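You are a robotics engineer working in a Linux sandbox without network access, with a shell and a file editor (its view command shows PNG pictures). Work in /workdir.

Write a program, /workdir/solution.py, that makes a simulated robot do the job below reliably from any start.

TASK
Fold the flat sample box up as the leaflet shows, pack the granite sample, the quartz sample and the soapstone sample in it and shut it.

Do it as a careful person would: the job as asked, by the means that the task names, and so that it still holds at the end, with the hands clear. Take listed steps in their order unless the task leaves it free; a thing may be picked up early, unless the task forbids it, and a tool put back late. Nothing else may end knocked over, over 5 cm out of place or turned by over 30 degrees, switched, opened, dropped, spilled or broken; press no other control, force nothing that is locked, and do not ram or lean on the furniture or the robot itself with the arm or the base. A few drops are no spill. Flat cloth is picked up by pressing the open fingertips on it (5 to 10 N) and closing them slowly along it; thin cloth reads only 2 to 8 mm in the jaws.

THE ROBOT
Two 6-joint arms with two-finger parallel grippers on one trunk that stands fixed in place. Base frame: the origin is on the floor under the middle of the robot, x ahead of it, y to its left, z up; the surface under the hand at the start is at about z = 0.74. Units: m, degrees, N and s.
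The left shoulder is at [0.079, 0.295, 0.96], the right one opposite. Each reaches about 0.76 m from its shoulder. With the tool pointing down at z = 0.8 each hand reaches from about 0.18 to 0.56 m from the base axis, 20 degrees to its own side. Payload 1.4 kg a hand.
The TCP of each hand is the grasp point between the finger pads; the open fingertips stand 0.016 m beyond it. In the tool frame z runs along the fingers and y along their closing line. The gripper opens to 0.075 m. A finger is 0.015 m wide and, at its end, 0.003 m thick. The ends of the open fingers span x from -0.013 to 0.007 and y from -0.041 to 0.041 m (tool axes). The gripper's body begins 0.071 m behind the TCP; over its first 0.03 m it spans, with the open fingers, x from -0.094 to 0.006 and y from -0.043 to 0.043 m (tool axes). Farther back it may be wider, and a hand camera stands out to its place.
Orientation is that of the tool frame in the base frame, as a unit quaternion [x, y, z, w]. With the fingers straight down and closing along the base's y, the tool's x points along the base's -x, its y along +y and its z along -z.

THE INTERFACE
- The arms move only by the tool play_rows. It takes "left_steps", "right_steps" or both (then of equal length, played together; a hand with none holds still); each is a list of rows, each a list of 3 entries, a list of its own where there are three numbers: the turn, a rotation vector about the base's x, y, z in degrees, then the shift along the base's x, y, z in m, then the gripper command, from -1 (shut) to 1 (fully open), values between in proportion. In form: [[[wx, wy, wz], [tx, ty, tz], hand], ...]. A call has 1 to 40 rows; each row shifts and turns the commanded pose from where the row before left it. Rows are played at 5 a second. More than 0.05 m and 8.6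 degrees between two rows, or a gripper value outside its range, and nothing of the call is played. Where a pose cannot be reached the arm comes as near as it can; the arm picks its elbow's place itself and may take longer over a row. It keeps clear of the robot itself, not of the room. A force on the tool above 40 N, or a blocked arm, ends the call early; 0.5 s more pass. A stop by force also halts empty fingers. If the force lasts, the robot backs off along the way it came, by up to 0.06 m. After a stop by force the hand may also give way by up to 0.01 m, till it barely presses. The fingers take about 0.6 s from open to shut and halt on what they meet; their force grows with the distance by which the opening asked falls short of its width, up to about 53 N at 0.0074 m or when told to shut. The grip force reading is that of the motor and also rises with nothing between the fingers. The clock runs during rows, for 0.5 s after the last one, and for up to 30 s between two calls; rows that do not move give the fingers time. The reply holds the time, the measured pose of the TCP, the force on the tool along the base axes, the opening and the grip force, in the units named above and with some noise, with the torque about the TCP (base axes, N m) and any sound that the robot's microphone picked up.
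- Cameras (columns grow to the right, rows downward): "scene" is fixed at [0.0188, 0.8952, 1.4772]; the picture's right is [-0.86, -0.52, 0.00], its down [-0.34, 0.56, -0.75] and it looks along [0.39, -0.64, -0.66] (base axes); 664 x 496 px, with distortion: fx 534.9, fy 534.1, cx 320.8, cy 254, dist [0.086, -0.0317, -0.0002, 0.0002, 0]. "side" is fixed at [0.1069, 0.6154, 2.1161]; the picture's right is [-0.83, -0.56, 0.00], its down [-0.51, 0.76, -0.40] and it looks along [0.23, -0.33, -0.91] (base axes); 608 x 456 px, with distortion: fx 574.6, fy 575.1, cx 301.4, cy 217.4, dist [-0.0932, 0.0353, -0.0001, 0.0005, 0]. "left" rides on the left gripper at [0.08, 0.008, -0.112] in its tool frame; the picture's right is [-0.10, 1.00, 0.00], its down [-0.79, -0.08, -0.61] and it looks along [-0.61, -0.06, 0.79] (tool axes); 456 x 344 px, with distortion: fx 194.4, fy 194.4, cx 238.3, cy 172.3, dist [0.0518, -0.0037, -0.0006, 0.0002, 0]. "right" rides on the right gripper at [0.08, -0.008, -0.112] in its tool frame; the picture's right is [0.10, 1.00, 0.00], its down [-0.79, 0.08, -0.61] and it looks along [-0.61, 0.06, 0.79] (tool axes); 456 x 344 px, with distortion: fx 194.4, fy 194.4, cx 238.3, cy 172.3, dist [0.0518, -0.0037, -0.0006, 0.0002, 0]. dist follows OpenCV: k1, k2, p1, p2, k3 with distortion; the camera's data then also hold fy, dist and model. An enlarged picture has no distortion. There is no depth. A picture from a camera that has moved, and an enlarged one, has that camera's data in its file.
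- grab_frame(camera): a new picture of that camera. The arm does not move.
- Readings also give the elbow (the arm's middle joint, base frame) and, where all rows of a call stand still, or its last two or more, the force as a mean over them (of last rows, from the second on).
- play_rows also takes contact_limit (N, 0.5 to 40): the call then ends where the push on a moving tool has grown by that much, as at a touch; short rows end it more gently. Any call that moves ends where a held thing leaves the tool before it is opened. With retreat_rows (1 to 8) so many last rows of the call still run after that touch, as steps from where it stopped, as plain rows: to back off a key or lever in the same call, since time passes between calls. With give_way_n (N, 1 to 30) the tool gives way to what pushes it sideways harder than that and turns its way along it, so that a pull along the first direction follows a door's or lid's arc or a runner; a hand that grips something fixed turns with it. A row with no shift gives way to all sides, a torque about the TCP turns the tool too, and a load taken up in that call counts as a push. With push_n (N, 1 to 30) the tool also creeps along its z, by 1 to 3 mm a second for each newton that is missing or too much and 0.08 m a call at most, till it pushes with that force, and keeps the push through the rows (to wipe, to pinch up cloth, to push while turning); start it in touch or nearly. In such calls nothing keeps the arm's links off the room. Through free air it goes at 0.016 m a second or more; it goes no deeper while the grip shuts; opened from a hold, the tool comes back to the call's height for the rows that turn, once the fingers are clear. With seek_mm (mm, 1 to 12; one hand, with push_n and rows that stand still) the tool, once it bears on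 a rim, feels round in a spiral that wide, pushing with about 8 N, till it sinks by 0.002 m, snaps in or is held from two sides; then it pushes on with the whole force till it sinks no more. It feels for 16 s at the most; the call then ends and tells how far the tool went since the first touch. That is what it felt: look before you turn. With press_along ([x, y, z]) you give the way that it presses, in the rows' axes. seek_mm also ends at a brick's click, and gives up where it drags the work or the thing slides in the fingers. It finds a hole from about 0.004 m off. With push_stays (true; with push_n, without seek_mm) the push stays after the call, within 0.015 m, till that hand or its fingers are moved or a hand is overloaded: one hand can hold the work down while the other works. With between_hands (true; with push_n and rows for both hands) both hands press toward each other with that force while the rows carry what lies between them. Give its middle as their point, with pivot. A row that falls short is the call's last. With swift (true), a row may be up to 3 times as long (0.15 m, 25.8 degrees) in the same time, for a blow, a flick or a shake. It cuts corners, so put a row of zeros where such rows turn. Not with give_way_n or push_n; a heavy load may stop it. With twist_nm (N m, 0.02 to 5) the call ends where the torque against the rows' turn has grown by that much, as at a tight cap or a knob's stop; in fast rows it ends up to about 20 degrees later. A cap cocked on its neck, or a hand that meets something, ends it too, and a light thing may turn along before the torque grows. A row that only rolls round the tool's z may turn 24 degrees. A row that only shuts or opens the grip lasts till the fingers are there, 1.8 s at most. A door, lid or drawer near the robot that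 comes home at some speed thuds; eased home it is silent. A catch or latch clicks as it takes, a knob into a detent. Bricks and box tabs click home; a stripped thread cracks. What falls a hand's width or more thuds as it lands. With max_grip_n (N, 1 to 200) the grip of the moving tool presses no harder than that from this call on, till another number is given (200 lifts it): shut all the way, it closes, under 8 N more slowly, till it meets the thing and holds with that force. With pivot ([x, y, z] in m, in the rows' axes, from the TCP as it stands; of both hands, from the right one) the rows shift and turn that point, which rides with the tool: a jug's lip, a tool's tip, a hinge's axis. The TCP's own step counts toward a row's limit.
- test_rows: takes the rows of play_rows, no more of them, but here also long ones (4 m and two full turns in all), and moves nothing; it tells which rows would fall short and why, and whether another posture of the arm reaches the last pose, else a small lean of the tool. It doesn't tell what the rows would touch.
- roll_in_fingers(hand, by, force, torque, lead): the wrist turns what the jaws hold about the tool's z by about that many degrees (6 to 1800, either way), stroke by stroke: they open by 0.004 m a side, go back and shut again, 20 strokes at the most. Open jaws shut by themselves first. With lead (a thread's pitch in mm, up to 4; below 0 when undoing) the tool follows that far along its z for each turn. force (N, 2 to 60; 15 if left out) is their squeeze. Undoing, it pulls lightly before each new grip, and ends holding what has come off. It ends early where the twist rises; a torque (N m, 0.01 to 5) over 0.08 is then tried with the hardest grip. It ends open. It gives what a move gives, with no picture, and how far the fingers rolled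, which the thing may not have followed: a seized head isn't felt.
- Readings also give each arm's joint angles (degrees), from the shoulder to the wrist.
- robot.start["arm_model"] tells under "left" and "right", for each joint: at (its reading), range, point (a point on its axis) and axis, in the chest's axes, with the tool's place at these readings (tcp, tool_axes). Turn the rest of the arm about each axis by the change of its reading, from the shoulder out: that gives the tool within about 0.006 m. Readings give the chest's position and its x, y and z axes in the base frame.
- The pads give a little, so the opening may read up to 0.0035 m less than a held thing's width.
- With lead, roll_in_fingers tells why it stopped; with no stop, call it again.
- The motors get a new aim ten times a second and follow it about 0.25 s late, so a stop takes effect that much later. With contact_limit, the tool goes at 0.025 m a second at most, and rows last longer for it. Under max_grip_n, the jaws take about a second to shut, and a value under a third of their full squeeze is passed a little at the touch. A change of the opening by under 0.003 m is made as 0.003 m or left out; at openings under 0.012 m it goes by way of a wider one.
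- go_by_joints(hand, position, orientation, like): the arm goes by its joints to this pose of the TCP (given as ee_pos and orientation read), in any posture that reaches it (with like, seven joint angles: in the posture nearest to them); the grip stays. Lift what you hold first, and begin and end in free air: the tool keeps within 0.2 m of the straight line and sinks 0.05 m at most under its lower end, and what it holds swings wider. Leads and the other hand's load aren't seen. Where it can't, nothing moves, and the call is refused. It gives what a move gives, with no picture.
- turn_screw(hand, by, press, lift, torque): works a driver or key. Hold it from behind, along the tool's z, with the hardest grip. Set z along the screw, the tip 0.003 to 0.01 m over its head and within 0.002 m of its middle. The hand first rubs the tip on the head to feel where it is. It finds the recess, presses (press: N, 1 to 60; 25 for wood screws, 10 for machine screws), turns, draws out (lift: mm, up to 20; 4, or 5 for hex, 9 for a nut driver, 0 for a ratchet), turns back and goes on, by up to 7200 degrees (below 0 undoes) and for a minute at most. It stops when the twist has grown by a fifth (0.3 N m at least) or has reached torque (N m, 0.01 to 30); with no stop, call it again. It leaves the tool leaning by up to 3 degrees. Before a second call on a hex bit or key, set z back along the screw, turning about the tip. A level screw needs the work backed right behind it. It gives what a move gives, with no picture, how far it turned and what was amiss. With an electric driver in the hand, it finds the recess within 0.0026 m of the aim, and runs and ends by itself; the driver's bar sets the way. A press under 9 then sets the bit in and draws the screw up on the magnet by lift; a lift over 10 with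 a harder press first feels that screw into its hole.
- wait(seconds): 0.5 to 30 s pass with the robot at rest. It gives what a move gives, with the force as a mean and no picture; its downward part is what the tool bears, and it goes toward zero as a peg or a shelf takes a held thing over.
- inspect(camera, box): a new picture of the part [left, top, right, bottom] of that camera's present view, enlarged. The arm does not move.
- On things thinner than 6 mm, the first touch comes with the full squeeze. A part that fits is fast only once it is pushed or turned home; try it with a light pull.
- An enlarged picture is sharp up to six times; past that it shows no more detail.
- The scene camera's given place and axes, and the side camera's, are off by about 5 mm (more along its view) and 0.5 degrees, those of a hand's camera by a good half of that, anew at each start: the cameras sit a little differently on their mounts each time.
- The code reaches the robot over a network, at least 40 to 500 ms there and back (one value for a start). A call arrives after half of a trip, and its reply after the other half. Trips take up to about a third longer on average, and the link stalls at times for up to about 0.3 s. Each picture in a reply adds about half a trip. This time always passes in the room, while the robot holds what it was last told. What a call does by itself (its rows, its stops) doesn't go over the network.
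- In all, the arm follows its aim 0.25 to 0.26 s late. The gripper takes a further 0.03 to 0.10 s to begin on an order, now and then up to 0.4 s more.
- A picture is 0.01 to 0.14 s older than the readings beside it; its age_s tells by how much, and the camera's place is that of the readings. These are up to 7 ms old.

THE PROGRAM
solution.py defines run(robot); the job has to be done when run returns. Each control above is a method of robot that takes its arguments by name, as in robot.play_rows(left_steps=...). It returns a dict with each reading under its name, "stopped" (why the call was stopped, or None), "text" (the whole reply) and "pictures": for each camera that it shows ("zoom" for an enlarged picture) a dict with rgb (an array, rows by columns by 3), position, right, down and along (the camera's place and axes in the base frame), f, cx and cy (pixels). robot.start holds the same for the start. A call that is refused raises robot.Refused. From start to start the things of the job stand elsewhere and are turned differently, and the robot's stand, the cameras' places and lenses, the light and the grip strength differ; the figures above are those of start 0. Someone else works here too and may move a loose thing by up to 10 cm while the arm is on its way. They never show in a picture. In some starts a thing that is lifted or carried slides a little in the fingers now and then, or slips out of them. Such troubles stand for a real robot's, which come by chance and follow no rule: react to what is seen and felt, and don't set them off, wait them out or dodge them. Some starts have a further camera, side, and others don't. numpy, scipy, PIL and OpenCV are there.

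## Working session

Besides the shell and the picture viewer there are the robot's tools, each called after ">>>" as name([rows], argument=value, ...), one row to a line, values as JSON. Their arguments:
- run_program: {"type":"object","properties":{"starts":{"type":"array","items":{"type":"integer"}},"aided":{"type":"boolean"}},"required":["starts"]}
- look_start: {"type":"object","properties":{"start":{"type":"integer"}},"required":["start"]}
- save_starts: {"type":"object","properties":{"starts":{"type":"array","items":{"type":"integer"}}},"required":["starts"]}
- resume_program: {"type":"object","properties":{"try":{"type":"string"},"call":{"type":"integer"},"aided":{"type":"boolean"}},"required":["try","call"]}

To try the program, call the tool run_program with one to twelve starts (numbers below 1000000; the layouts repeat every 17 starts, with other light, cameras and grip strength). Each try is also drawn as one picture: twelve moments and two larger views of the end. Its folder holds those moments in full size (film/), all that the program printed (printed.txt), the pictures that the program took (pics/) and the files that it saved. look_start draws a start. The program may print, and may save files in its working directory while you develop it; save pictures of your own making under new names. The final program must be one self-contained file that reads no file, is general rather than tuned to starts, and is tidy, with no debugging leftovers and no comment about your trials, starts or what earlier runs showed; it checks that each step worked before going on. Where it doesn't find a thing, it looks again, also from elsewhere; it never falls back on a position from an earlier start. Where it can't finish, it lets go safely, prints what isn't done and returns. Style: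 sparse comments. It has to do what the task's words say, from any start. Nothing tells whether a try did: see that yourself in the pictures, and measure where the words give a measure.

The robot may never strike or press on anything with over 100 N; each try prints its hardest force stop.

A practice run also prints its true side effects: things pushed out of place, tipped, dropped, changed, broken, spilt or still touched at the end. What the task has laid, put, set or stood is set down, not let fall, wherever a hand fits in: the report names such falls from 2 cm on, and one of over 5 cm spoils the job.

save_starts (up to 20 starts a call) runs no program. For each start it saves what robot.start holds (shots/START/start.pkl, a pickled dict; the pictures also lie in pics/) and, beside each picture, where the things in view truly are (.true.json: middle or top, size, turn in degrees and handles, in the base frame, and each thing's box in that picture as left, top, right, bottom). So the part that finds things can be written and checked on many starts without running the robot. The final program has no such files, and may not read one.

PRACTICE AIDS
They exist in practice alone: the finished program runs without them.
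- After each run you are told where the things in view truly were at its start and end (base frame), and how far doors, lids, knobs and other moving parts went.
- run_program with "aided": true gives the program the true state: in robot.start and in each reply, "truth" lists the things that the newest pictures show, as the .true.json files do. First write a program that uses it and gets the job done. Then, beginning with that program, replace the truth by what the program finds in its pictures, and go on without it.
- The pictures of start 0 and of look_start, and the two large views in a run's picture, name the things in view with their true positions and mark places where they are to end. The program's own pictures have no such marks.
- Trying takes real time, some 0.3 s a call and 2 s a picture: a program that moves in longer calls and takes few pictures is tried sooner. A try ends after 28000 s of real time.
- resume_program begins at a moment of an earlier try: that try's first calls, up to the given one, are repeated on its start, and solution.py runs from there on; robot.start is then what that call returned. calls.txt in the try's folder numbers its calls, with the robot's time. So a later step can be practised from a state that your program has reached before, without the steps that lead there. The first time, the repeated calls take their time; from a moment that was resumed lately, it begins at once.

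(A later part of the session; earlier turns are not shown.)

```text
truly, at the start (base frame, m): flat sample box middle [0.427, 0.203, 0.741], turned -82.0 degrees; granite sample middle [0.448, -0.008, 0.764], turned -106.0 degrees; flat sample box inside top [0.429, 0.203, 0.743], turned -82.0 degrees; quartz sample middle [0.424, -0.082, 0.764], turned -111.0 degrees; soapstone sample middle [0.4, -0.157, 0.764], turned -107.0 degrees; flat sample box front wall middle [0.325, 0.189, 0.741], turned to -0.0 degrees (shut 90.0, open 0.0); flat sample box wall top middle [0.3, 0.186, 0.741], turned to -0.0 degrees (shut 90.0, open 0.0); flat sample box inner wall middle [0.276, 0.182, 0.741], turned to 0.0 degrees (shut 90.0, open 0.0); flat sample box left front ear middle [0.307, 0.306, 0.741], turned to -0.0 degrees (shut 90.0, open 0.0); flat sample box left side middle [0.411, 0.32, 0.741], turned to 0.0 degrees (shut 90.0, open 0.0); flat sample box right front ear middle [0.339, 0.072, 0.741], turned to -0.0 degrees (shut 90.0, open 0.0); flat sample box right side middle [0.443, 0.086, 0.741], turned to 0.0 degrees (shut 90.0, open 0.0); flat sample box back wall middle [0.53, 0.217, 0.741], turned to -0.0 degrees (shut 90.0, open 0.0); flat sample box left back ear middle [0.513, 0.334, 0.741], turned to 0.0 degrees (shut 90.0, open 0.0); flat sample box right back ear middle [0.545, 0.1, 0.741], turned to 0.0 degrees (shut 90.0, open 0.0); flat sample box lid middle [0.627, 0.23, 0.741], turned to 0.0 degrees (shut 90.0, open 0.0)
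truly, at the end (base frame, m): flat sample box middle [0.386, 0.323, 0.741], turned -177.0 degrees; granite sample middle [0.33, 0.317, 0.753], turned -178.0 degrees; flat sample box inside top [0.386, 0.321, 0.743], turned -177.0 degrees; quartz sample middle [0.439, 0.323, 0.753], turned -178.0 degrees; soapstone sample middle [0.383, 0.313, 0.753], turned 3.0 degrees; flat sample box right front ear middle [0.313, 0.397, 0.763], turned to 89.5 degrees (shut 90.0, open 0.0); flat sample box wall top middle [0.382, 0.401, 0.784], turned to 94.6 degrees (shut 90.0, open 0.0); flat sample box front wall middle [0.382, 0.404, 0.763], turned to 89.4 degrees (shut 90.0, open 0.0); flat sample box inner wall middle [0.383, 0.398, 0.763], turned to 85.6 degrees (shut 90.0, open 0.0); flat sample box right side middle [0.29, 0.318, 0.763], turned to 89.7 degrees (shut 90.0, open 0.0); flat sample box lid flap middle [0.383, 0.393, 0.761], turned to 83.0 degrees (shut 90.0, open 0.0); flat sample box right lid wing middle [0.296, 0.313, 0.765], turned to 95.2 degrees (shut 90.0, open 0.0); flat sample box lid middle [0.387, 0.315, 0.781], turned to 95.2 degrees (shut 90.0, open 0.0); flat sample box left front ear middle [0.451, 0.404, 0.763], turned to 89.6 degrees (shut 90.0, open 0.0); stone sample board middle [0.424, -0.083, 0.747], turned -108.0 degrees; flat sample box right back ear middle [0.318, 0.241, 0.763], turned to 89.3 degrees (shut 90.0, open 0.0)
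truly, parts that move: flat sample box front wall turns from 90 (shut) to 0 (open) degrees: -0 at the start, -0.4 to 91.5 on the way, 89.4 at the end; flat sample box wall top turns from 90 (shut) to 0 (open) degrees: -0 at the start, -0.3 to 98.4 on the way, 94.6 at the end; flat sample box inner wall turns from 90 (shut) to 0 (open) degrees: 0 at the start, 0 to 107.2 on the way, 85.6 at the end; flat sample box left front ear turns from 90 (shut) to 0 (open) degrees: -0 at the start, -20.4 to 153.7 on the way, 89.6 at the end; flat sample box left side turns from 90 (shut) to 0 (open) degrees: 0 at the start, 0 to 143.5 on the way, 90.8 at the end; flat sample box right front ear turns from 90 (shut) to 0 (open) degrees: -0 at the start, -18.3 to 151.1 on the way, 89.5 at the end; flat sample box right side turns from 90 (shut) to 0 (open) degrees: 0 at the start, 0 to 142.7 on the way, 89.7 at the end; flat sample box back wall turns from 90 (shut) to 0 (open) degrees: -0 at the start, -0.1 to 90.7 on the way, 87.2 at the end
The samples are packed and the box is shut.

start 621359: the program ran to its end; ended at 1770 s after 1008 calls; force stops 0; side effects: none; picture: runs/134_start621359/film.png
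truly, at the start (base frame, m): flat sample box middle [0.433, 0.241, 0.741], turned 25.0 degrees; granite sample middle [0.39, -0.161, 0.764], turned 47.0 degrees; flat sample box inside top [0.433, 0.242, 0.743], turned 25.0 degrees; quartz sample middle [0.445, -0.106, 0.764], turned 42.0 degrees; soapstone sample middle [0.501, -0.051, 0.764], turned 46.0 degrees; flat sample box left side middle [0.326, 0.191, 0.741], turned to 0.0 degrees (shut 90.0, open 0.0); flat sample box left front ear middle [0.371, 0.095, 0.741], turned to -0.0 degrees (shut 90.0, open 0.0); flat sample box left back ear middle [0.283, 0.284, 0.741], turned to 0.0 degrees (shut 90.0, open 0.0); flat sample box front wall middle [0.477, 0.147, 0.741], turned to -0.0 degrees (shut 90.0, open 0.0); flat sample box wall top middle [0.488, 0.125, 0.741], turned to -0.0 degrees (shut 90.0, open 0.0); flat sample box inner wall middle [0.498, 0.103, 0.741], turned to 0.0 degrees (shut 90.0, open 0.0); flat sample box back wall middle [0.39, 0.334, 0.741], turned to -0.0 degrees (shut 90.0, open 0.0); flat sample box left lid wing middle [0.249, 0.38, 0.741], turned to 0.0 degrees (shut 90.0, open 0.0); flat sample box right side middle [0.54, 0.291, 0.741], turned to 0.0 degrees (shut 90.0, open 0.0); flat sample box lid middle [0.348, 0.423, 0.741], turned to -0.0 degrees (shut 90.0, open 0.0); stone sample board middle [0.445, -0.106, 0.747], turned 45.0 degrees
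truly, at the end (base frame, m): flat sample box middle [0.389, 0.339, 0.741], turned 177.0 degrees; granite sample middle [0.33, 0.327, 0.753], turned -3.0 degrees; flat sample box inside top [0.389, 0.338, 0.743], turned 177.0 degrees; quartz sample middle [0.439, 0.323, 0.753], turned -3.0 degrees; soapstone sample middle [0.385, 0.334, 0.753], turned -4.0 degrees; flat sample box right front ear middle [0.323, 0.421, 0.763], turned to 89.5 degrees (shut 90.0, open 0.0); flat sample box wall top middle [0.392, 0.418, 0.784], turned to 93.9 degrees (shut 90.0, open 0.0); flat sample box right side middle [0.292, 0.344, 0.763], turned to 89.8 degrees (shut 90.0, open 0.0); flat sample box right lid wing middle [0.296, 0.339, 0.765], turned to 89.2 degrees (shut 90.0, open 0.0); flat sample box front wall middle [0.393, 0.421, 0.763], turned to 89.3 degrees (shut 90.0, open 0.0); flat sample box inner wall middle [0.392, 0.414, 0.763], turned to 85.1 degrees (shut 90.0, open 0.0); flat sample box lid flap middle [0.392, 0.409, 0.762], turned to 84.7 degrees (shut 90.0, open 0.0); flat sample box lid middle [0.388, 0.332, 0.782], turned to 94.9 degrees (shut 90.0, open 0.0); stone sample board middle [0.445, -0.106, 0.747], turned 45.0 degrees; flat sample box right back ear middle [0.313, 0.264, 0.763], turned to 89.4 degrees (shut 90.0, open 0.0); flat sample box left front ear middle [0.462, 0.414, 0.763], turned to 89.5 degrees (shut 90.0, open 0.0)
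truly, parts that move: flat sample box left side turns from 90 (shut) to 0 (open) degrees: 0 at the start, 0 to 146 on the way, 89.8 at the end; flat sample box left front ear turns from 90 (shut) to 0 (open) degrees: -0 at the start, -21.8 to 157.3 on the way, 89.5 at the end; flat sample box left back ear turns from 90 (shut) to 0 (open) degrees: 0 at the start, -22.2 to 153.4 on the way, 87.9 at the end; flat sample box front wall turns from 90 (shut) to 0 (open) degrees: -0 at the start, -0.1 to 91.4 on the way, 89.3 at the end; flat sample box wall top turns from 90 (shut) to 0 (open) degrees: -0 at the start, -0.4 to 95.1 on the way, 93.9 at the end; flat sample box inner wall turns from 90 (shut) to 0 (open) degrees: 0 at the start, -0.3 to 109.5 on the way, 85.1 at the end; flat sample box back wall turns from 90 (shut) to 0 (open) degrees: -0 at the start, -0 to 90.8 on the way, 87.2 at the end; flat sample box left lid wing turns from 90 (shut) to 0 (open) degrees: 0 at the start, 0 to 165.3 on the way, 91.4 at the end
The samples are packed and the box is shut.

start 511330: the program ran to its end; ended at 1723 s after 972 calls; force stops 3, the hardest at 44 N; side effects: none; picture: runs/134_start511330/film.png
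truly, at the start (base frame, m): flat sample box middle [0.419, 0.265, 0.741], turned -108.0 degrees; granite sample middle [0.484, -0.012, 0.764], turned -104.0 degrees; flat sample box inside top [0.42, 0.264, 0.743], turned -108.0 degrees; quartz sample middle [0.462, -0.086, 0.764], turned -109.0 degrees; soapstone sample middle [0.441, -0.161, 0.764], turned -105.0 degrees; flat sample box right side middle [0.383, 0.152, 0.741], turned to 0.0 degrees (shut 90.0, open 0.0); flat sample box right front ear middle [0.282, 0.185, 0.741], turned to -0.0 degrees (shut 90.0, open 0.0); flat sample box front wall middle [0.32, 0.296, 0.741], turned to -0.0 degrees (shut 90.0, open 0.0); flat sample box wall top middle [0.297, 0.304, 0.741], turned to -0.0 degrees (shut 90.0, open 0.0); flat sample box inner wall middle [0.273, 0.311, 0.741], turned to -0.0 degrees (shut 90.0, open 0.0); flat sample box right back ear middle [0.48, 0.121, 0.741], turned to 0.0 degrees (shut 90.0, open 0.0); flat sample box back wall middle [0.517, 0.233, 0.741], turned to -0.0 degrees (shut 90.0, open 0.0); flat sample box left front ear middle [0.354, 0.409, 0.741], turned to -0.0 degrees (shut 90.0, open 0.0); flat sample box left side middle [0.455, 0.377, 0.741], turned to 0.0 degrees (shut 90.0, open 0.0); flat sample box right lid wing middle [0.58, 0.099, 0.741], turned to 0.0 degrees (shut 90.0, open 0.0); flat sample box left back ear middle [0.552, 0.346, 0.741], turned to 0.0 degrees (shut 90.0, open 0.0)
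truly, at the end (base frame, m): flat sample box middle [0.386, 0.339, 0.741], turned -177.0 degrees; granite sample middle [0.329, 0.332, 0.753], turned -178.0 degrees; flat sample box inside top [0.386, 0.337, 0.743], turned -177.0 degrees; quartz sample middle [0.439, 0.332, 0.753], turned -177.0 degrees; soapstone sample middle [0.386, 0.332, 0.753], turned -177.0 degrees; flat sample box lid flap middle [0.383, 0.408, 0.795], turned to 90.0 degrees (shut 90.0, open 0.0); flat sample box wall top middle [0.383, 0.418, 0.784], turned to 92.8 degrees (shut 90.0, open 0.0); flat sample box right lid wing middle [0.294, 0.331, 0.783], turned to 87.6 degrees (shut 90.0, open 0.0); flat sample box front wall middle [0.383, 0.421, 0.763], turned to 89.3 degrees (shut 90.0, open 0.0); flat sample box right side middle [0.29, 0.335, 0.763], turned to 89.7 degrees (shut 90.0, open 0.0); flat sample box inner wall middle [0.383, 0.414, 0.763], turned to 86.3 degrees (shut 90.0, open 0.0); flat sample box lid middle [0.387, 0.33, 0.798], turned to 83.5 degrees (shut 90.0, open 0.0); stone sample board middle [0.465, -0.089, 0.747], turned -107.0 degrees; flat sample box left front ear middle [0.452, 0.421, 0.763], turned to 89.5 degrees (shut 90.0, open 0.0); flat sample box right back ear middle [0.318, 0.257, 0.763], turned to 89.2 degrees (shut 90.0, open 0.0)
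truly, parts that move: flat sample box right side turns from 90 (shut) to 0 (open) degrees: 0 at the start, 0 to 141.5 on the way, 89.7 at the end; flat sample box right front ear turns from 90 (shut) to 0 (open) degrees: -0 at the start, -14.9 to 154.8 on the way, 89.5 at the end; flat sample box front wall turns from 90 (shut) to 0 (open) degrees: -0 at the start, -0.4 to 91.8 on the way, 89.3 at the end; flat sample box wall top turns from 90 (shut) to 0 (open) degrees: -0 at the start, -0.6 to 98.2 on the way, 92.8 at the end; flat sample box inner wall turns from 90 (shut) to 0 (open) degrees: -0 at the start, -0.3 to 111.6 on the way, 86.3 at the end; flat sample box right back ear turns from 90 (shut) to 0 (open) degrees: 0 at the start, -14.8 to 155.5 on the way, 89.2 at the end; flat sample box back wall turns from 90 (shut) to 0 (open) degrees: -0 at the start, -0.4 to 90.7 on the way, 86 at the end; flat sample box left front ear turns from 90 (shut) to 0 (open) degrees: -0 at the start, -23.8 to 161.7 on the way, 89.5 at the end
The samples are packed and the box is shut.

start 522095: the program ran to its end; ended at 2214 s after 1014 calls; force stops 1, the hardest at 40 N; side effects: none; picture: runs/134_start522095/film.png
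truly, at the start (base frame, m): flat sample box middle [0.424, 0.183, 0.741], turned -85.0 degrees; granite sample middle [0.473, -0.099, 0.764], turned 10.0 degrees; flat sample box inside top [0.426, 0.183, 0.743], turned -85.0 degrees; quartz sample middle [0.55, -0.088, 0.764], turned 5.0 degrees; soapstone sample middle [0.627, -0.077, 0.764], turned 9.0 degrees; flat sample box front wall middle [0.321, 0.173, 0.741], turned to -0.0 degrees (shut 90.0, open 0.0); flat sample box wall top middle [0.297, 0.171, 0.741], turned to -0.0 degrees (shut 90.0, open 0.0); flat sample box inner wall middle [0.272, 0.169, 0.741], turned to -0.0 degrees (shut 90.0, open 0.0); flat sample box right front ear middle [0.33, 0.055, 0.741], turned to -0.0 degrees (shut 90.0, open 0.0); flat sample box left front ear middle [0.309, 0.29, 0.741], turned to -0.0 degrees (shut 90.0, open 0.0); flat sample box right side middle [0.435, 0.065, 0.741], turned to 0.0 degrees (shut 90.0, open 0.0); flat sample box left side middle [0.413, 0.3, 0.741], turned to 0.0 degrees (shut 90.0, open 0.0); flat sample box back wall middle [0.527, 0.192, 0.741], turned to -0.0 degrees (shut 90.0, open 0.0); flat sample box right back ear middle [0.537, 0.075, 0.741], turned to 0.0 degrees (shut 90.0, open 0.0); flat sample box left back ear middle [0.516, 0.309, 0.741], turned to 0.0 degrees (shut 90.0, open 0.0); flat sample box lid middle [0.625, 0.201, 0.741], turned to 0.0 degrees (shut 90.0, open 0.0)
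truly, at the end (base frame, m): flat sample box middle [0.403, 0.322, 0.741], turned -173.0 degrees; granite sample middle [0.349, 0.31, 0.753], turned 8.0 degrees; flat sample box inside top [0.403, 0.32, 0.743], turned -173.0 degrees; quartz sample middle [0.459, 0.312, 0.753], turned 6.0 degrees; soapstone sample middle [0.403, 0.31, 0.753], turned 7.0 degrees; flat sample box right front ear middle [0.325, 0.391, 0.763], turned to 89.5 degrees (shut 90.0, open 0.0); flat sample box wall top middle [0.394, 0.4, 0.784], turned to 94.1 degrees (shut 90.0, open 0.0); flat sample box front wall middle [0.393, 0.403, 0.763], turned to 89.4 degrees (shut 90.0, open 0.0); flat sample box inner wall middle [0.394, 0.396, 0.763], turned to 86.4 degrees (shut 90.0, open 0.0); flat sample box right side middle [0.307, 0.31, 0.763], turned to 89.7 degrees (shut 90.0, open 0.0); flat sample box lid flap middle [0.394, 0.392, 0.761], turned to 82.5 degrees (shut 90.0, open 0.0); flat sample box right lid wing middle [0.312, 0.306, 0.765], turned to 90.6 degrees (shut 90.0, open 0.0); flat sample box lid middle [0.404, 0.315, 0.781], turned to 95.2 degrees (shut 90.0, open 0.0); flat sample box left front ear middle [0.463, 0.408, 0.763], turned to 89.5 degrees (shut 90.0, open 0.0); flat sample box right back ear middle [0.34, 0.235, 0.763], turned to 89.3 degrees (shut 90.0, open 0.0); scrap tray middle [0.65, -0.295, 0.753], turned -90.0 degrees
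truly, parts that move: flat sample box front wall turns from 90 (shut) to 0 (open) degrees: -0 at the start, -0.1 to 91 on the way, 89.4 at the end; flat sample box wall top turns from 90 (shut) to 0 (open) degrees: -0 at the start, -0.4 to 98.1 on the way, 94.1 at the end; flat sample box inner wall turns from 90 (shut) to 0 (open) degrees: -0 at the start, -0.2 to 107.6 on the way, 86.4 at the end; flat sample box right front ear turns from 90 (shut) to 0 (open) degrees: -0 at the start, -16.6 to 154.6 on the way, 89.5 at the end; flat sample box left front ear turns from 90 (shut) to 0 (open) degrees: -0 at the start, -16 to 157.3 on the way, 89.5 at the end; flat sample box right side turns from 90 (shut) to 0 (open) degrees: 0 at the start, 0 to 142 on the way, 89.7 at the end; flat sample box left side turns from 90 (shut) to 0 (open) degrees: 0 at the start, 0 to 141.8 on the way, 89.7 at the end; flat sample box back wall turns from 90 (shut) to 0 (open) degrees: -0 at the start, -0 to 90.7 on the way, 87.2 at the end
The samples are packed and the box is shut.
```

```bash
cd /workdir; grep -n "def " src/j_fold.py src/k_job.py | head -100; cat runs/134_start511330/printed.txt | tail -5; ls runs/134_start511330 runs/134_start511330/pics | tail -30
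```

```text
src/j_fold.py:12:def need(worth, what):
src/j_fold.py:20:    def __init__(self, robot):
src/j_fold.py:24:    def plan_crease(self, box, name):
src/j_fold.py:31:    def approach(self, name):
src/j_fold.py:41:    def crease(self, name, least, aim):
src/j_fold.py:64:    def straddle(self, name, lever, seat):
src/j_fold.py:79:    def bend(self, name, panel, stance, rest, goal, grip):
src/j_fold.py:112:    def plan_ears(self, box, names):
src/j_fold.py:129:    def loose_ears(self):
src/j_fold.py:132:    def fold_ears(self):
src/j_fold.py:152:    def fold_ear(self, name, lean):
src/j_fold.py:173:    def plan_front(self, box):
src/j_fold.py:187:    def front_shape(self):
src/j_fold.py:191:    def front_down(self):
src/j_fold.py:194:    def front_locked(self):
src/j_fold.py:198:    def fold_front(self):
src/j_fold.py:225:    def curl_front(self):
src/j_fold.py:236:    def prop_wall(self, stance):
src/j_fold.py:250:    def lift_front(self, stance):
src/j_fold.py:267:    def roll_front(self, stance):
src/j_fold.py:286:    def lock_front(self, stance):
src/j_fold.py:290:        def way(tilt, z, gap, ask=0., press=0.):
src/j_fold.py:320:    def seat_front(self):
src/j_fold.py:334:    def plan_swing(self, box):
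src/j_fold.py:341:    def raise_lid(self):
src/j_fold.py:371:    def plan_sweep(self, box):
src/j_fold.py:377:    def shut_lid(self):
src/j_fold.py:405:    def tuck(self, stance):
src/j_fold.py:408:        def both(lean, inward, z, press):
src/j_fold.py:415:        def lid(z, press):
src/j_fold.py:441:    def press_lid(self):
src/j_fold.py:453:    def lid_angle(self):
src/k_job.py:14:    def __init__(self, robot):
src/k_job.py:20:    def tour(self):
src/k_job.py:34:    def locate(self, views, *searches):
src/k_job.py:47:    def survey(self):
src/k_job.py:63:    def find_samples(self, views):
src/k_job.py:74:    def recover(self):
src/k_job.py:93:    def crowding(self, box, poses, margin=.03):
src/k_job.py:101:    def choose_bench(self, room_for, slack, elsewhere):
src/k_job.py:118:    def route(self, box, goal):
src/k_job.py:144:    def plan_drag(self, boxes):
src/k_job.py:160:    def place_box(self, room_for, elsewhere=False):
src/k_job.py:172:    def drag(self, name, stance, boxes):
src/k_job.py:188:    def raise_sides(self):
src/k_job.py:196:    def berth_of(self, stone):
src/k_job.py:202:    def plan_carry(self, name, stone, goals):
src/k_job.py:217:    def plan_berthing(self, stone, berth):
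src/k_job.py:226:    def plan_relay(self, stone, berth):
src/k_job.py:234:    def sight_stone(self, name, sample, reach=.016):
src/k_job.py:243:    def carry(self, sample, name, stance, goal, path):
src/k_job.py:246:        def keep(ways, **options):
src/k_job.py:274:    def in_reach(self, stone, least=.3):
src/k_job.py:277:    def plan_draw(self, stone):
src/k_job.py:288:    def draw_near(self, sample):
src/k_job.py:316:    def pack(self):
src/k_job.py:341:    def crease_lid(self):
src/k_job.py:345:    def steps(self):
src/k_job.py:347:        def shutting(box):
src/k_job.py:361:    def undone(self, step):
src/k_job.py:369:    def attempt(self, steps):
src/k_job.py:389:def run(robot):
The samples are packed and the box is shut.
944_left.json
944_left.png
952_left.json
952_left.png
953_zoom.json
953_zoom.png
956_left.json
956_left.png
963_left.json
963_left.png
964_zoom.json
964_zoom.png
965_zoom.json
965_zoom.png
968_left.json
968_left.png
982_left.json
982_left.png
983_zoom.json
983_zoom.png
984_zoom.json
984_zoom.png
986_left.json
986_left.png
993_left.json
993_left.png
997_right.json
997_right.png
999_right.json
999_right.png
```

View /workdir/runs/134_start511330/film.png

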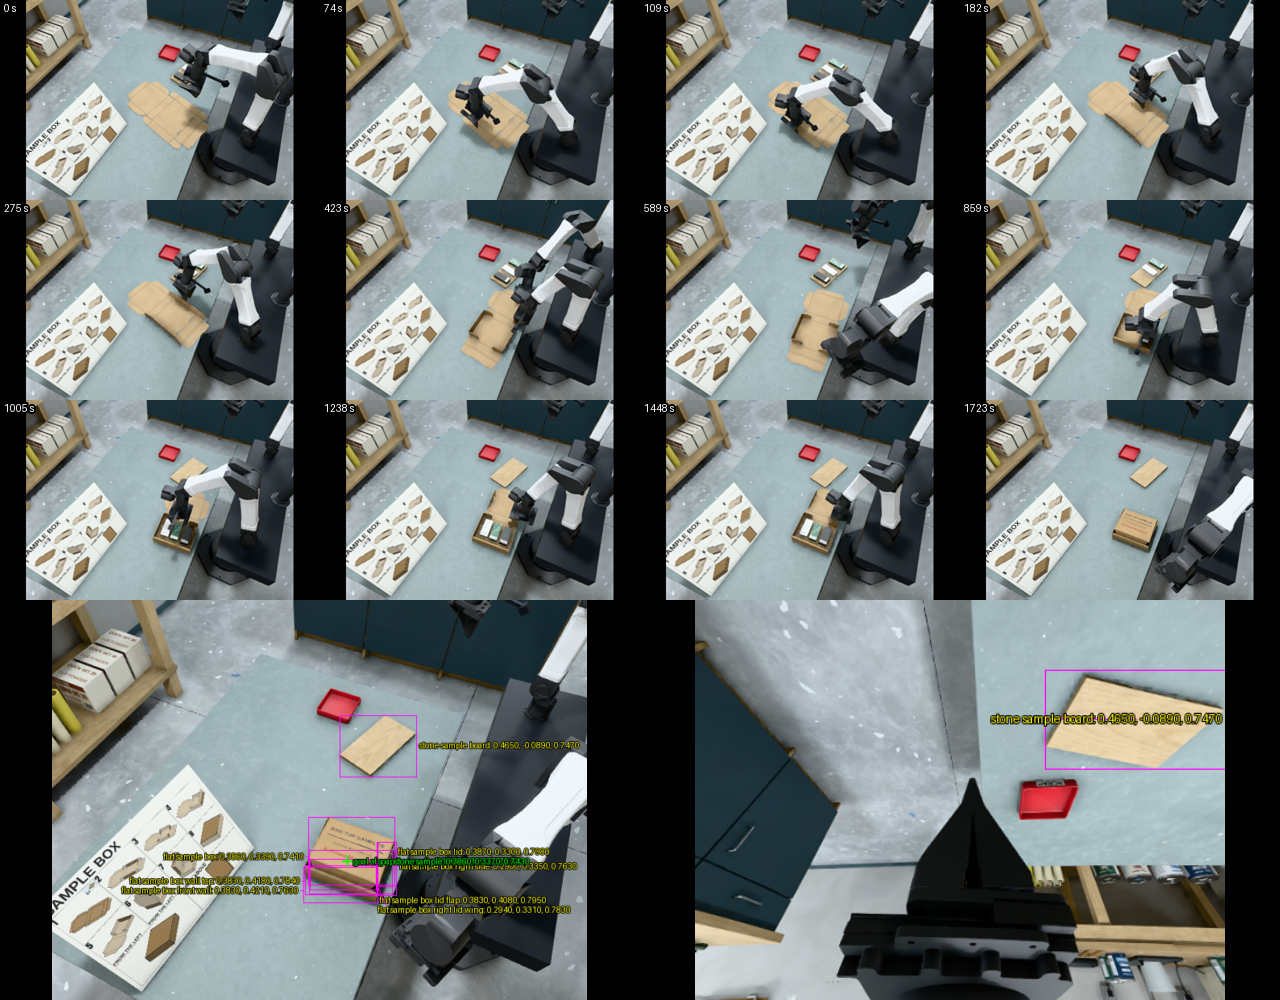

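```bash
cd /workdir; sed -n 334,480p src/j_fold.py; sed -n 341,400p src/k_job.py; tail -32 runs/134_start511330/calls.txt | cut -c1-200; echo; tail -22 runs/134_start522095/calls.txt | cut -c1-160; grep -n "TUCKED\|^SHUT" src/*.py
```

```text
    def plan_swing(self, box):
        angles = 0, 50, 98
        options = [(abs(stance[0]) * 3 + abs(stance[1]) / 100, 'left',
                    [swing_way(box, stance, a, .003) for a in angles], stance)
                   for stance in itertools.product((0, .03, -.03), (0, 15, -15, 30, -30), (1, -1))]
        return self.choose(options, [box.folded({'back': a}) for a in angles])

    def raise_lid(self):
        """Take the lid by its flap and bend the back wall up, so that the lid stays raised."""
        if self.box.angle['back'] > 35:
            return
        worth, _, stance, _ = self.plan_swing(self.box)
        log('swing', stance, '%.2f' % worth)  #dbg
        need(worth, 'raise the lid')
        self.park('right')
        way = swing_way(self.box, stance, self.box.angle['back'], .035)
        self.travel('left', way.moved(-way.R[:, 2] * .045))
        self.look('left')
        box, first = self.box, max(self.box.angle['back'], 0)
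        self.shapes = bends('back')
        self.settle('left', swing_way(box, stance, first, .035), .002)
        self.jaws('left', 0, max_grip_n=30)
        if self.hands['left'].gap < .001:
            raise Trouble('the flap is not in the fingers')
        self.stroke('left', [swing_way(box, stance, a, 0, 1) for a in np.linspace(first + 4, 100, 25)],
                    every=5, most=1.5, gain=.3, pace=.015)
        state(self, 'left', '  swung', 'back', 'lid', 'flap')  #dbg
        self.call('wait', seconds=2)
        self.work('left', [swing_way(box, stance, a, 0, .3) for a in np.linspace(95, 52, 10)])
        self.jaws('left', .04, max_grip_n=200)
        self.withdraw('left', -self.here('left').R[:, 2] * .045)
        self.world.expect('back', 48, 5)
        self.travel('left', horn_way(box, 42, up=.04))
        self.check(('left', 'scene', 'side'), {'back': 48, 'lid': 3, 'flap': box.angle['flap']})
        if self.box.angle['back'] <= 35:
            raise Trouble('the lid does not stay raised')

    def plan_sweep(self, box):
        options = [(abs(stance[0] - .02) * 3 + abs(stance[1]) / 100, 'right',
                    [sweep_way(box, stance, *key) for key in SWEEP[::3]], stance)
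                   for stance in itertools.product((0, .02, .04), (0, -15, -25), (1, -1))]
        return self.choose(options, [box.folded({'back': back, 'lid': lid}) for back, lid in ((48, 0), (90, 0), (90, 70))])

    def shut_lid(self):
        """The right hand sweeps the lid over; the flap slides down the left hand's fingers into the box."""
        worth, _, stance, _ = self.plan_sweep(self.box)
        log('sweep', stance, '%.2f' % worth)  #dbg
        need(worth, 'shut the lid')
        self.travel('left', horn_way(self.box, 42, up=.025))
        self.look('left', loose=2)
        self.land('left', lambda box: horn_way(box, 42, 18))
        self.hold = 'left', horn_way(self.box, 42, 18)
        state(self, 'left', '  horn set')  #dbg
        first = sweep_way(self.box, stance, *SWEEP[0])
        self.travel('right', first.moved(self.box.v * .07))
        self.glide('right', first)
        self.look('right', loose=.3)
        self.shapes = LIDS
        self.stroke('right', [sweep_way(self.box, stance, *key) for key in keyed(SWEEP, [3])], gain=.4, pace=.012)
        state(self, 'right', '  over', 'back', 'lid', 'flap', 'left wing', 'right wing')  #dbg
        self.hold = None
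        self.expect(AJAR, 6)
        self.tuck(stance)
        self.park('right')
        self.withdraw('left')
        for least in 179, 177, 175:
            if self.lid_angle() > least:
                return self.park('left')
            self.press_lid()
        raise Trouble('the lid does not stay shut')

    def tuck(self, stance):
        box = self.box

        def both(lean, inward, z, press):
            self.follow({'left': [horn_way(box, lean, 24, inward)] * 2,
                         'right': [sweep_way(box, stance, -15, z, -2, -press)] * 2}, pace=.01, turn=4)
            state(self, 'left', '  horn %d' % lean, 'back', 'lid', 'flap')  #dbg
            state(self, 'right', '       ')  #dbg
            return self.here('right').tip[2] - TABLE

        def lid(z, press):
            self.follow({'right': [sweep_way(box, stance, -15, z, -2, -press, 58)] * 2}, pace=.01)

        for key in ((32, 2, 78, 3), (22, 3.5, 76, 4), (12, 4.5, 74, 5), (4, 4.5, 72, 6)):
            high = both(*key)
        for press in (8, 10, 12, 14, 16):
            if both(4, 4.5, 64, press) < high - .012:
                break
        for key in ((12, 3, 60, 11), (22, 2, 58, 11), (28, 1, 56, 5)):
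            low = both(*key)
        if low > .066:
            lid(75, 0)
            self.withdraw('right', Z * .05 + box.v * .1)
            raise Trouble('the flap does not go in')
        self.follow({'left': [horn_way(box, *key) for key in ((30, 12), (33, 5), (35, 0))]})
        self.withdraw('left', Z * .02 - box.v * .04)
        state(self, 'right', '  horn off', 'back', 'lid', 'flap')  #dbg
        for z, press in ((50, 6), (46.5, 10), (46.5, 15)):
            lid(z, press)
            state(self, 'right', '  pressed', 'back', 'lid', 'flap')  #dbg
        self.call('wait', seconds=2)
        lid(46.5, 0)
        state(self, 'right', '  eased', 'back', 'lid', 'flap')  #dbg
        self.withdraw('right')
        state(self, 'right', '  left', 'back', 'lid', 'flap')  #dbg

    def press_lid(self):
        """Press a lid whose flap is in the box down at its front edge."""
        way = horn_way(self.box, 0).moved(self.box.v * .025)
        self.travel('left', way.moved(Z * .075))
        self.work('left', [way.moved(Z * z) for z in np.linspace(.06, 0, 7)], pace=.01)
        self.press('left', [way.pushing(Z * TIP, -Z * press) for press in (5, 10, 15, 20, 20)], pace=.01)
        state(self, 'left', '  pressed again', 'back', 'lid', 'flap')  #dbg
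        self.call('wait', seconds=20)
        self.work('left', [way.pushing(Z * TIP, -Z * press) for press in (10, 4, 0)], pace=.01)
        self.withdraw('left')
        state(self, 'left', '  left', 'back', 'lid', 'flap')  #dbg

    def lid_angle(self):
        """How far the lid is seen to have come round; card has to cover the whole top in any case."""
        self.expect(SHUT, 3)
        self.shapes = TUCKED
        self.travel('left', self.lookout('left', -8))
        views = self.look('left', 'scene', 'side', loose=2, shapes=TUCKED)
        P = np.array([self.box.at(u, v, .047) for u, v in grid(np.linspace(-.075, .075, 12), np.linspace(-.055, .06, 8))])
        covers = [(view.read(view.cardness(), P) > 0).sum() / view.sees(P).sum()
                  for view in views if view.sees(P).mean() > .5]
        log('  covers', fmt(covers, 2), '%.0f %.0f' % (self.box.angle['back'], self.box.angle['lid']), fmt(rate_shapes(views, self.box, TUCKED), 0), short(self.robot.angles()))  #dbg
        if max(covers, default=0) < .8:
            self.expect(AJAR, 6)
            self.shapes = LIDS
            raise Trouble('the lid does not stay shut')
        return self.box.angle['back'] + self.box.angle['lid']
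    def crease_lid(self):
        for name, angles in LID_FOLDS.items():
            self.crease(name, *angles)

    def steps(self):
        """What is to be done, how, and how much room a pose of the box gives for it."""
        def shutting(box):
            horn = self.rate('left', [horn_way(box, 42, 18), horn_way(box, 4, 18)], [box.folded({'back': 48, 'lid': 0})])
            return min(self.plan_sweep(box)[0], horn)

        return [('find the blank', self.survey, None),
                ('raise the side walls', self.raise_sides, None),
                ('fold the ears in', self.fold_ears, lambda box: self.plan_ears(box, EARS)[0]),
                ('fold the front wall', self.fold_front, lambda box: self.plan_front(box)[0]),
                ('pack the samples', self.pack, lambda box: 1),
                ("fold the lid's wings and flap", self.crease_lid,
                 lambda box: min(self.plan_crease(box, name)[0] for name in LID_FOLDS)),
                ('raise the lid', self.raise_lid, lambda box: min(self.plan_swing(box)[0], shutting(box))),
                ('shut the lid', self.shut_lid, lambda box: min(shutting(box) * 3, 1))]

    def undone(self, step):
        """Whether a setback has undone an earlier step that can still be done again."""
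        if self.front_shape()[0] >= 45:
            return False
        if step == self.raise_sides:
            return min(self.box.angle[wall] for wall in SIDE) < 60
        return step == self.fold_ears and bool(self.loose_ears())

    def attempt(self, steps):
        """Do the last of these steps."""
        for again in range(6):
            try:
                if again:
                    self.recover()
                for _, step, room_for in steps:
                    if step == steps[-1][1] or self.undone(step):
                        if room_for:
                            self.place_box(room_for, again == 3)
                        step()
                return
            except (Trouble, ValueError, self.robot.Refused) as trouble:
                log('TROUBLE', trouble)  #dbg
                on_trouble(self, trouble)  #dbg
                self.let_go()
                reason = trouble
        raise Trouble(reason)


def run(robot):
    job = Job(robot)
    steps = job.steps()
    for i in range(len(steps)):
        try:
            job.attempt(steps[:i + 1])
        except Trouble as trouble:
            print('Not done: %s (%s).' % (', '.join(what for what, *_ in steps[i:]), trouble))
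            return
    print('The samples are packed and the box is shut.')
941 1666.2 s play_rows
942 1667.4 s play_rows
943 1668.8 s play_rows
944 1670.0 s play_rows
945 1671.0 s play_rows
946 1671.9 s play_rows
947 1672.9 s play_rows
948 1673.9 s play_rows
949 1674.8 s play_rows
950 1676.4 s play_rows
951 1677.8 s play_rows
952 1679.2 s play_rows
953 1680.4 s play_rows
954 1681.9 s play_rows
955 1683.5 s play_rows
956 1684.9 s play_rows
957 1687.5 s play_rows
958 1689.5 s play_rows
959 1690.6 s play_rows
960 1692.2 s play_rows
961 1694.4 s play_rows
962 1695.3 s play_rows
963 1697.9 s wait
964 1702.1 s play_rows
965 1703.9 s play_rows
966 1712.9 s play_rows
967 1714.1 s play_rows
968 1719.1 s play_rows
969 1719.2 s grab_frame
970 1719.3 s inspect
971 1719.4 s inspect
972 1723.0 s play_rows

993 2158.0 s play_rows
994 2159.7 s play_rows
995 2161.8 s play_rows
996 2163.8 s play_rows
997 2165.7 s play_rows
998 2168.7 s play_rows
999 2170.6 s play_rows
1000 2172.2 s play_rows
1001 2174.2 s play_rows
1002 2176.8 s play_rows
1003 2178.2 s play_rows
1004 2181.2 s wait
1005 2185.7 s play_rows
1006 2187.7 s play_rows
1007 2193.4 s play_rows
1008 2198.6 s play_rows
1009 2200.7 s play_rows
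1010 2207.8 s play_rows
1011 2208.2 s grab_frame
1012 2208.8 s inspect
1013 2209.6 s inspect
1014 2213.5 s play_rows
src/b_arm.py:46:SHUT_CLOUD = cloud(hand_blocks(0))
src/j_fold.py:5:SHUT = {'back': 87, 'lid': 95, 'flap': 85, 'left wing': 90, 'right wing': 90}
src/j_fold.py:9:TUCKED = [{'back': 87, 'lid': lid, 'flap': 87} for lid in range(74, 96, 3)]
src/j_fold.py:456:        self.shapes = TUCKED
src/j_fold.py:458:        views = self.look('left', 'scene', 'side', loose=2, shapes=TUCKED)
src/j_fold.py:462:        log('  covers', fmt(covers, 2), '%.0f %.0f' % (self.box.angle['back'], self.box.angle['lid']), fmt(rate_shapes(views, self.box, TUCKED), 0), short(self.robot.angles()))  #dbg
```

```bash
cd /workdir; python3 - <<'E'
import os,re
from PIL import Image
rows=[]
for r in ['134_start511330','132_start211311','134_start522095']:
    d='runs/%s/pics'%r
    fs=sorted([f for f in os.listdir(d) if f.endswith('png')],key=lambda f:int(f.split('_')[0]))[-3:]
    print(r,fs)
    rows.append([Image.open(d+'/'+f).convert('RGB').resize((456,344)) for f in fs])
im=Image.new('RGB',(456*3,344*3))
for i,row in enumerate(rows):
    for j,p in enumerate(row): im.paste(p,(456*j,344*i))
im.save('/tmp/o.png')
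E
grep -n "def look\b" -A42 src/*.py | cut -d- -f3- | cut -c1-160; grep -n "def rate_shapes" -A22 src/*.py | cut -c1-170; grep -n "def press\b" -A22 src/*.py | cut -c1-170;  grep -n "def horn_way" -A14 src/*.py | cut -c1-170; grep -n "def sweep_way" -A14 src/*.py | cut -c1-170; grep -h "pressed\|eased\|  left \|covers" runs/133_start211311/log.txt runs/133_start318404/log.txt | tail -16 | cut -c1-200
```

```text
134_start511330 ['1031_left.png', '1032_zoom.png', '1033_zoom.png']
132_start211311 ['813_left.png', '814_zoom.png', '815_zoom.png']
134_start522095 ['1078_left.png', '1079_zoom.png', '1080_zoom.png']
src/h_work.py:38:    def look(self, *cameras, loose=1., shapes=()):
        """Correct the estimate by new pictures; where they fit it poorly, look again, with the fixed cameras too."""
        around = np.vstack([self.box.folded(shape).rim() for shape in [{}, *shapes[::7]]])
        views = self.pictures(cameras, around)
        self.world.disturb(.003 * loose, 1.2 * loose)
        if not self.world.accept(views, self.world.trial(views, shapes), .42):
            self.call('wait', seconds=1.5)
            views = self.pictures([*cameras, *[name for name in self.fixed if name not in cameras]], around)
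            if not self.world.update(views, shapes):
                raise Trouble('the box is not where it was')
        return views

    def review(self, views, names):
        """Judge anew how each of these panels stands."""
        for name in names:
            shapes = [{name: self.box.angle[name]}] + bends(name)
            scores = rate_shapes(views, self.box, shapes)
            review_log(self, name, shapes, scores)  #dbg
            if scores.max() > scores[0] + 9:
                self.expect(shapes[scores.argmax()], 5)
        if not self.world.update(views):
            raise Trouble('the box is not where it was')

    def expect(self, angles, doubt):
        for name, angle in angles.items():
            self.world.expect(name, angle, doubt)

    def check(self, cameras, expected, doubt=5):
        """See how the fold in hand has turned out."""
        self.expect(expected, doubt)
        self.look(*cameras, loose=1.7, shapes=self.shapes)

    def lookout(self, name, turn, pitch=NEAR):
        p, R = self.world.tool(name, np.radians([turn, *pitch, 90, 0]))
        return Way(R, p)

    def parked(self, name):
        return self.solid(name, np.radians([PARKING[name], *NEAR, 90, 0]), OPEN)

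    def park(self, name):
        way = self.lookout(name, PARKING[name])
        if norm(self.here(name).p - way.p) > .03:
            self.travel(name, way, 0)
src/e_world.py:224:def rate_shapes(views, box, shapes):
src/e_world.py-225-    """How well each set of fold angles explains the edges and the card's colour in the views."""
src/e_world.py-226-    moving = CARRIED_BY[:, [PANEL[name] for name in shapes[0]]].any(1)
src/e_world.py-227-    boxes, scores = [box.folded(shape) for shape in shapes], np.zeros(len(shapes))
src/e_world.py-228-    P = np.vstack([b.faces()[moving[FACE_PANEL]] for b in boxes])
src/e_world.py-229-    P = P[np.unique(np.round(P / .008), axis=0, return_index=True)[1]]
src/e_world.py-230-    for view in views:
src/e_world.py-231-        card, rays = view.read(view.cardness(), P), unit(P - view.p)
src/e_world.py-232-        for i, b in enumerate(boxes):
src/e_world.py-233-            edges = Edges(view, b)
src/e_world.py-234-            found = edges.search(2.5 * edges.sigma)[1][moving[RIM_PANEL[edges.index]]]
src/e_world.py-235-            filled = (card * np.isfinite(b.depth(view.p, rays))).sum() * moving[RIM_PANEL].sum() / len(P)
src/e_world.py-236-            scores[i] += (found - .4).sum() + .5 * filled
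src/e_world.py-237-    return scores
src/h_work.py:168:    def press(self, name, ways, **options):
src/h_work.py-169-        """Push in place; more lightly if the force stops that."""
src/h_work.py-170-        try:
src/h_work.py-171-            self.work(name, ways, **options)
src/h_work.py-172-        except Trouble:
src/h_work.py-173-            self.work(name, [ways[-1].eased(share) for share in (.2, .4, .55, .7)], **options)
src/h_work.py-174-
src/h_work.py-175-    def stroke(self, name, ways, every=2, most=3., gain=.5, pace=.01, lag=1.):
src/h_work.py-176-        """Work along the ways, pushing harder where the fingertips fall behind and waiting where they lag far."""
src/h_work.py-177-        hand, extra = self.hands[name], np.zeros(3)
src/h_work.py-178-        for i in range(0, len(ways), every):
src/h_work.py-179-            part = ways[i:i + every]
src/h_work.py-180-            for _ in range(4):
src/h_work.py-181-                self.work(name, [way.pushing(Z * TIP, extra) for way in part], pace=pace)
src/h_work.py-182-                miss = part[-1].tip - self.here(name).tip
src/h_work.py-183-                trace(self, name, i, miss, extra)  #dbg
src/h_work.py-184-                p, R, P, A = hand.arm.chain(hand.q)
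src/h_work.py-185-                J = np.cross(A, p + R @ Z * TIP - P)
src/h_work.py-186-                extra = extra + gain * np.linalg.solve(J.T @ (J / SERVO[:, None]), miss)
src/h_work.py-187-                extra *= min(1, most / max(norm(extra), 1e-9))
src/h_work.py-188-                if norm(miss) < lag:
src/h_work.py-189-                    break
src/h_work.py-190-                part = part[-1:]
src/i_ways.py:164:def horn_way(box, lean, press=0., inward=0., up=0.):
src/i_ways.py-165-    """Both fingertips on top of the front wall; their flat side guides the flap in."""
src/i_ways.py-166-    at = np.array([-.007, 0, TIP])
src/i_ways.py-167-    return Way(rot(box.u, lean) @ frame(-Z, box.u), box.at(0, -.0785, .0468 + up), at=at, gap=.04,
src/i_ways.py-168-               pushes=[(at, -Z * press), (X * .007, box.v * inward)])
src/i_ways.py-169-
src/i_ways.py-170-
src/i_ways.py-171-def stone_way(stone, stance, gap, up=0., press=0.):
src/i_ways.py-172-    k, tilt = stance
src/i_ways.py-173-    y = k * np.array([cos(stone.yaw), sin(stone.yaw), 0])
src/i_ways.py-174-    R = rot(y, tilt) @ frame(-Z, y)
src/i_ways.py-175-    return Way(R, stone.p + Z * (.004 + up), at=foremost(R, -Z) * (X + Z), gap=gap, pushes=[(0 * Z, -Z * press)])
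src/i_ways.py-176-
src/i_ways.py-177-
src/i_ways.py-178-def draw_way(stone, stance, behind, up, press=0., pull=0.):
src/i_ways.py:200:def sweep_way(box, stance, v, z, back, up, tilt=60):
src/i_ways.py-201-    """The shut fingers at a place (mm) on the back of the lid."""
src/i_ways.py-202-    u, heading, k = stance
src/i_ways.py-203-    d = rot(Z, heading) @ -box.v
src/i_ways.py-204-    R = frame(d * sin(tilt) - Z * cos(tilt), np.cross(Z, d)) @ rot(Z, 90 * k)
src/i_ways.py-205-    at = foremost(R, np.cross(box.u, box.R @ [0, v - 81.5, z - 30]) * .003) * (Y + Z)
src/i_ways.py-206-    return Way(R, box.at(u, v / 1000, z / 1000), at=at, gap=0, pushes=[(at, box.R @ [0, back, up])])
  pressed #651 tip [39 -16 46] gap 0.0 sq 43 F [3 7 7] 87 95 82
  pressed #652 tip [38 -19 51] gap 0.0 sq 43 F [3 6 11] 90 93 85
  pressed #653 tip [39 -20 51] gap 0.0 sq 43 F [2 5 14] 90 92 86
  eased #655 tip [38 -29 74] gap 0.0 sq 43 F [-3 -5 -1] 87 95 82
  left #656 tip [40 -31 127] gap 0.0 sq 43 F [0 1 -1] 87 95 82
  covers [1.00 1.00 1.00] 86 97 [332 354 375 394 392 397 400 416] front=89 top=95 inner=86 back=87 lid=95 flap=82 left=90 lfe=90 lbe=88 lw=96 right=90 rfe=90 rbe=89 rw=91
  released #228 tip [-78 -90 14] gap 47.4 sq 0 F [3 2 2] 89 79 89
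  released #243 tip [-81 93 14] gap 44.4 sq 0 F [3 -2 0] 94 82 89
  released #259 tip [83 -94 15] gap 47.0 sq 0 F [2 3 1] 87 80 88
  released #274 tip [79 99 15] gap 47.0 sq 0 F [0 -1 1] 89 80 83
  pressed #889 tip [46 -15 46] gap 0.0 sq 43 F [3 7 7] 87 95 84
  pressed #890 tip [46 -19 50] gap 0.0 sq 44 F [3 6 12] 89 93 87
  pressed #891 tip [47 -19 51] gap 0.0 sq 43 F [3 6 14] 90 92 88
  eased #893 tip [45 -26 66] gap 0.0 sq 43 F [-0 -0 2] 87 95 84
  left #894 tip [51 -24 115] gap 0.0 sq 43 F [-0 1 -1] 87 95 84
  covers [1.00 1.00 1.00] 87 95 [337 355 383 395 425 451 464 491] front=89 top=95 inner=84 back=87 lid=95 flap=84 left=90 lfe=90 lbe=91 lw=94 right=90 rfe=90 rbe=89 rw=92
```

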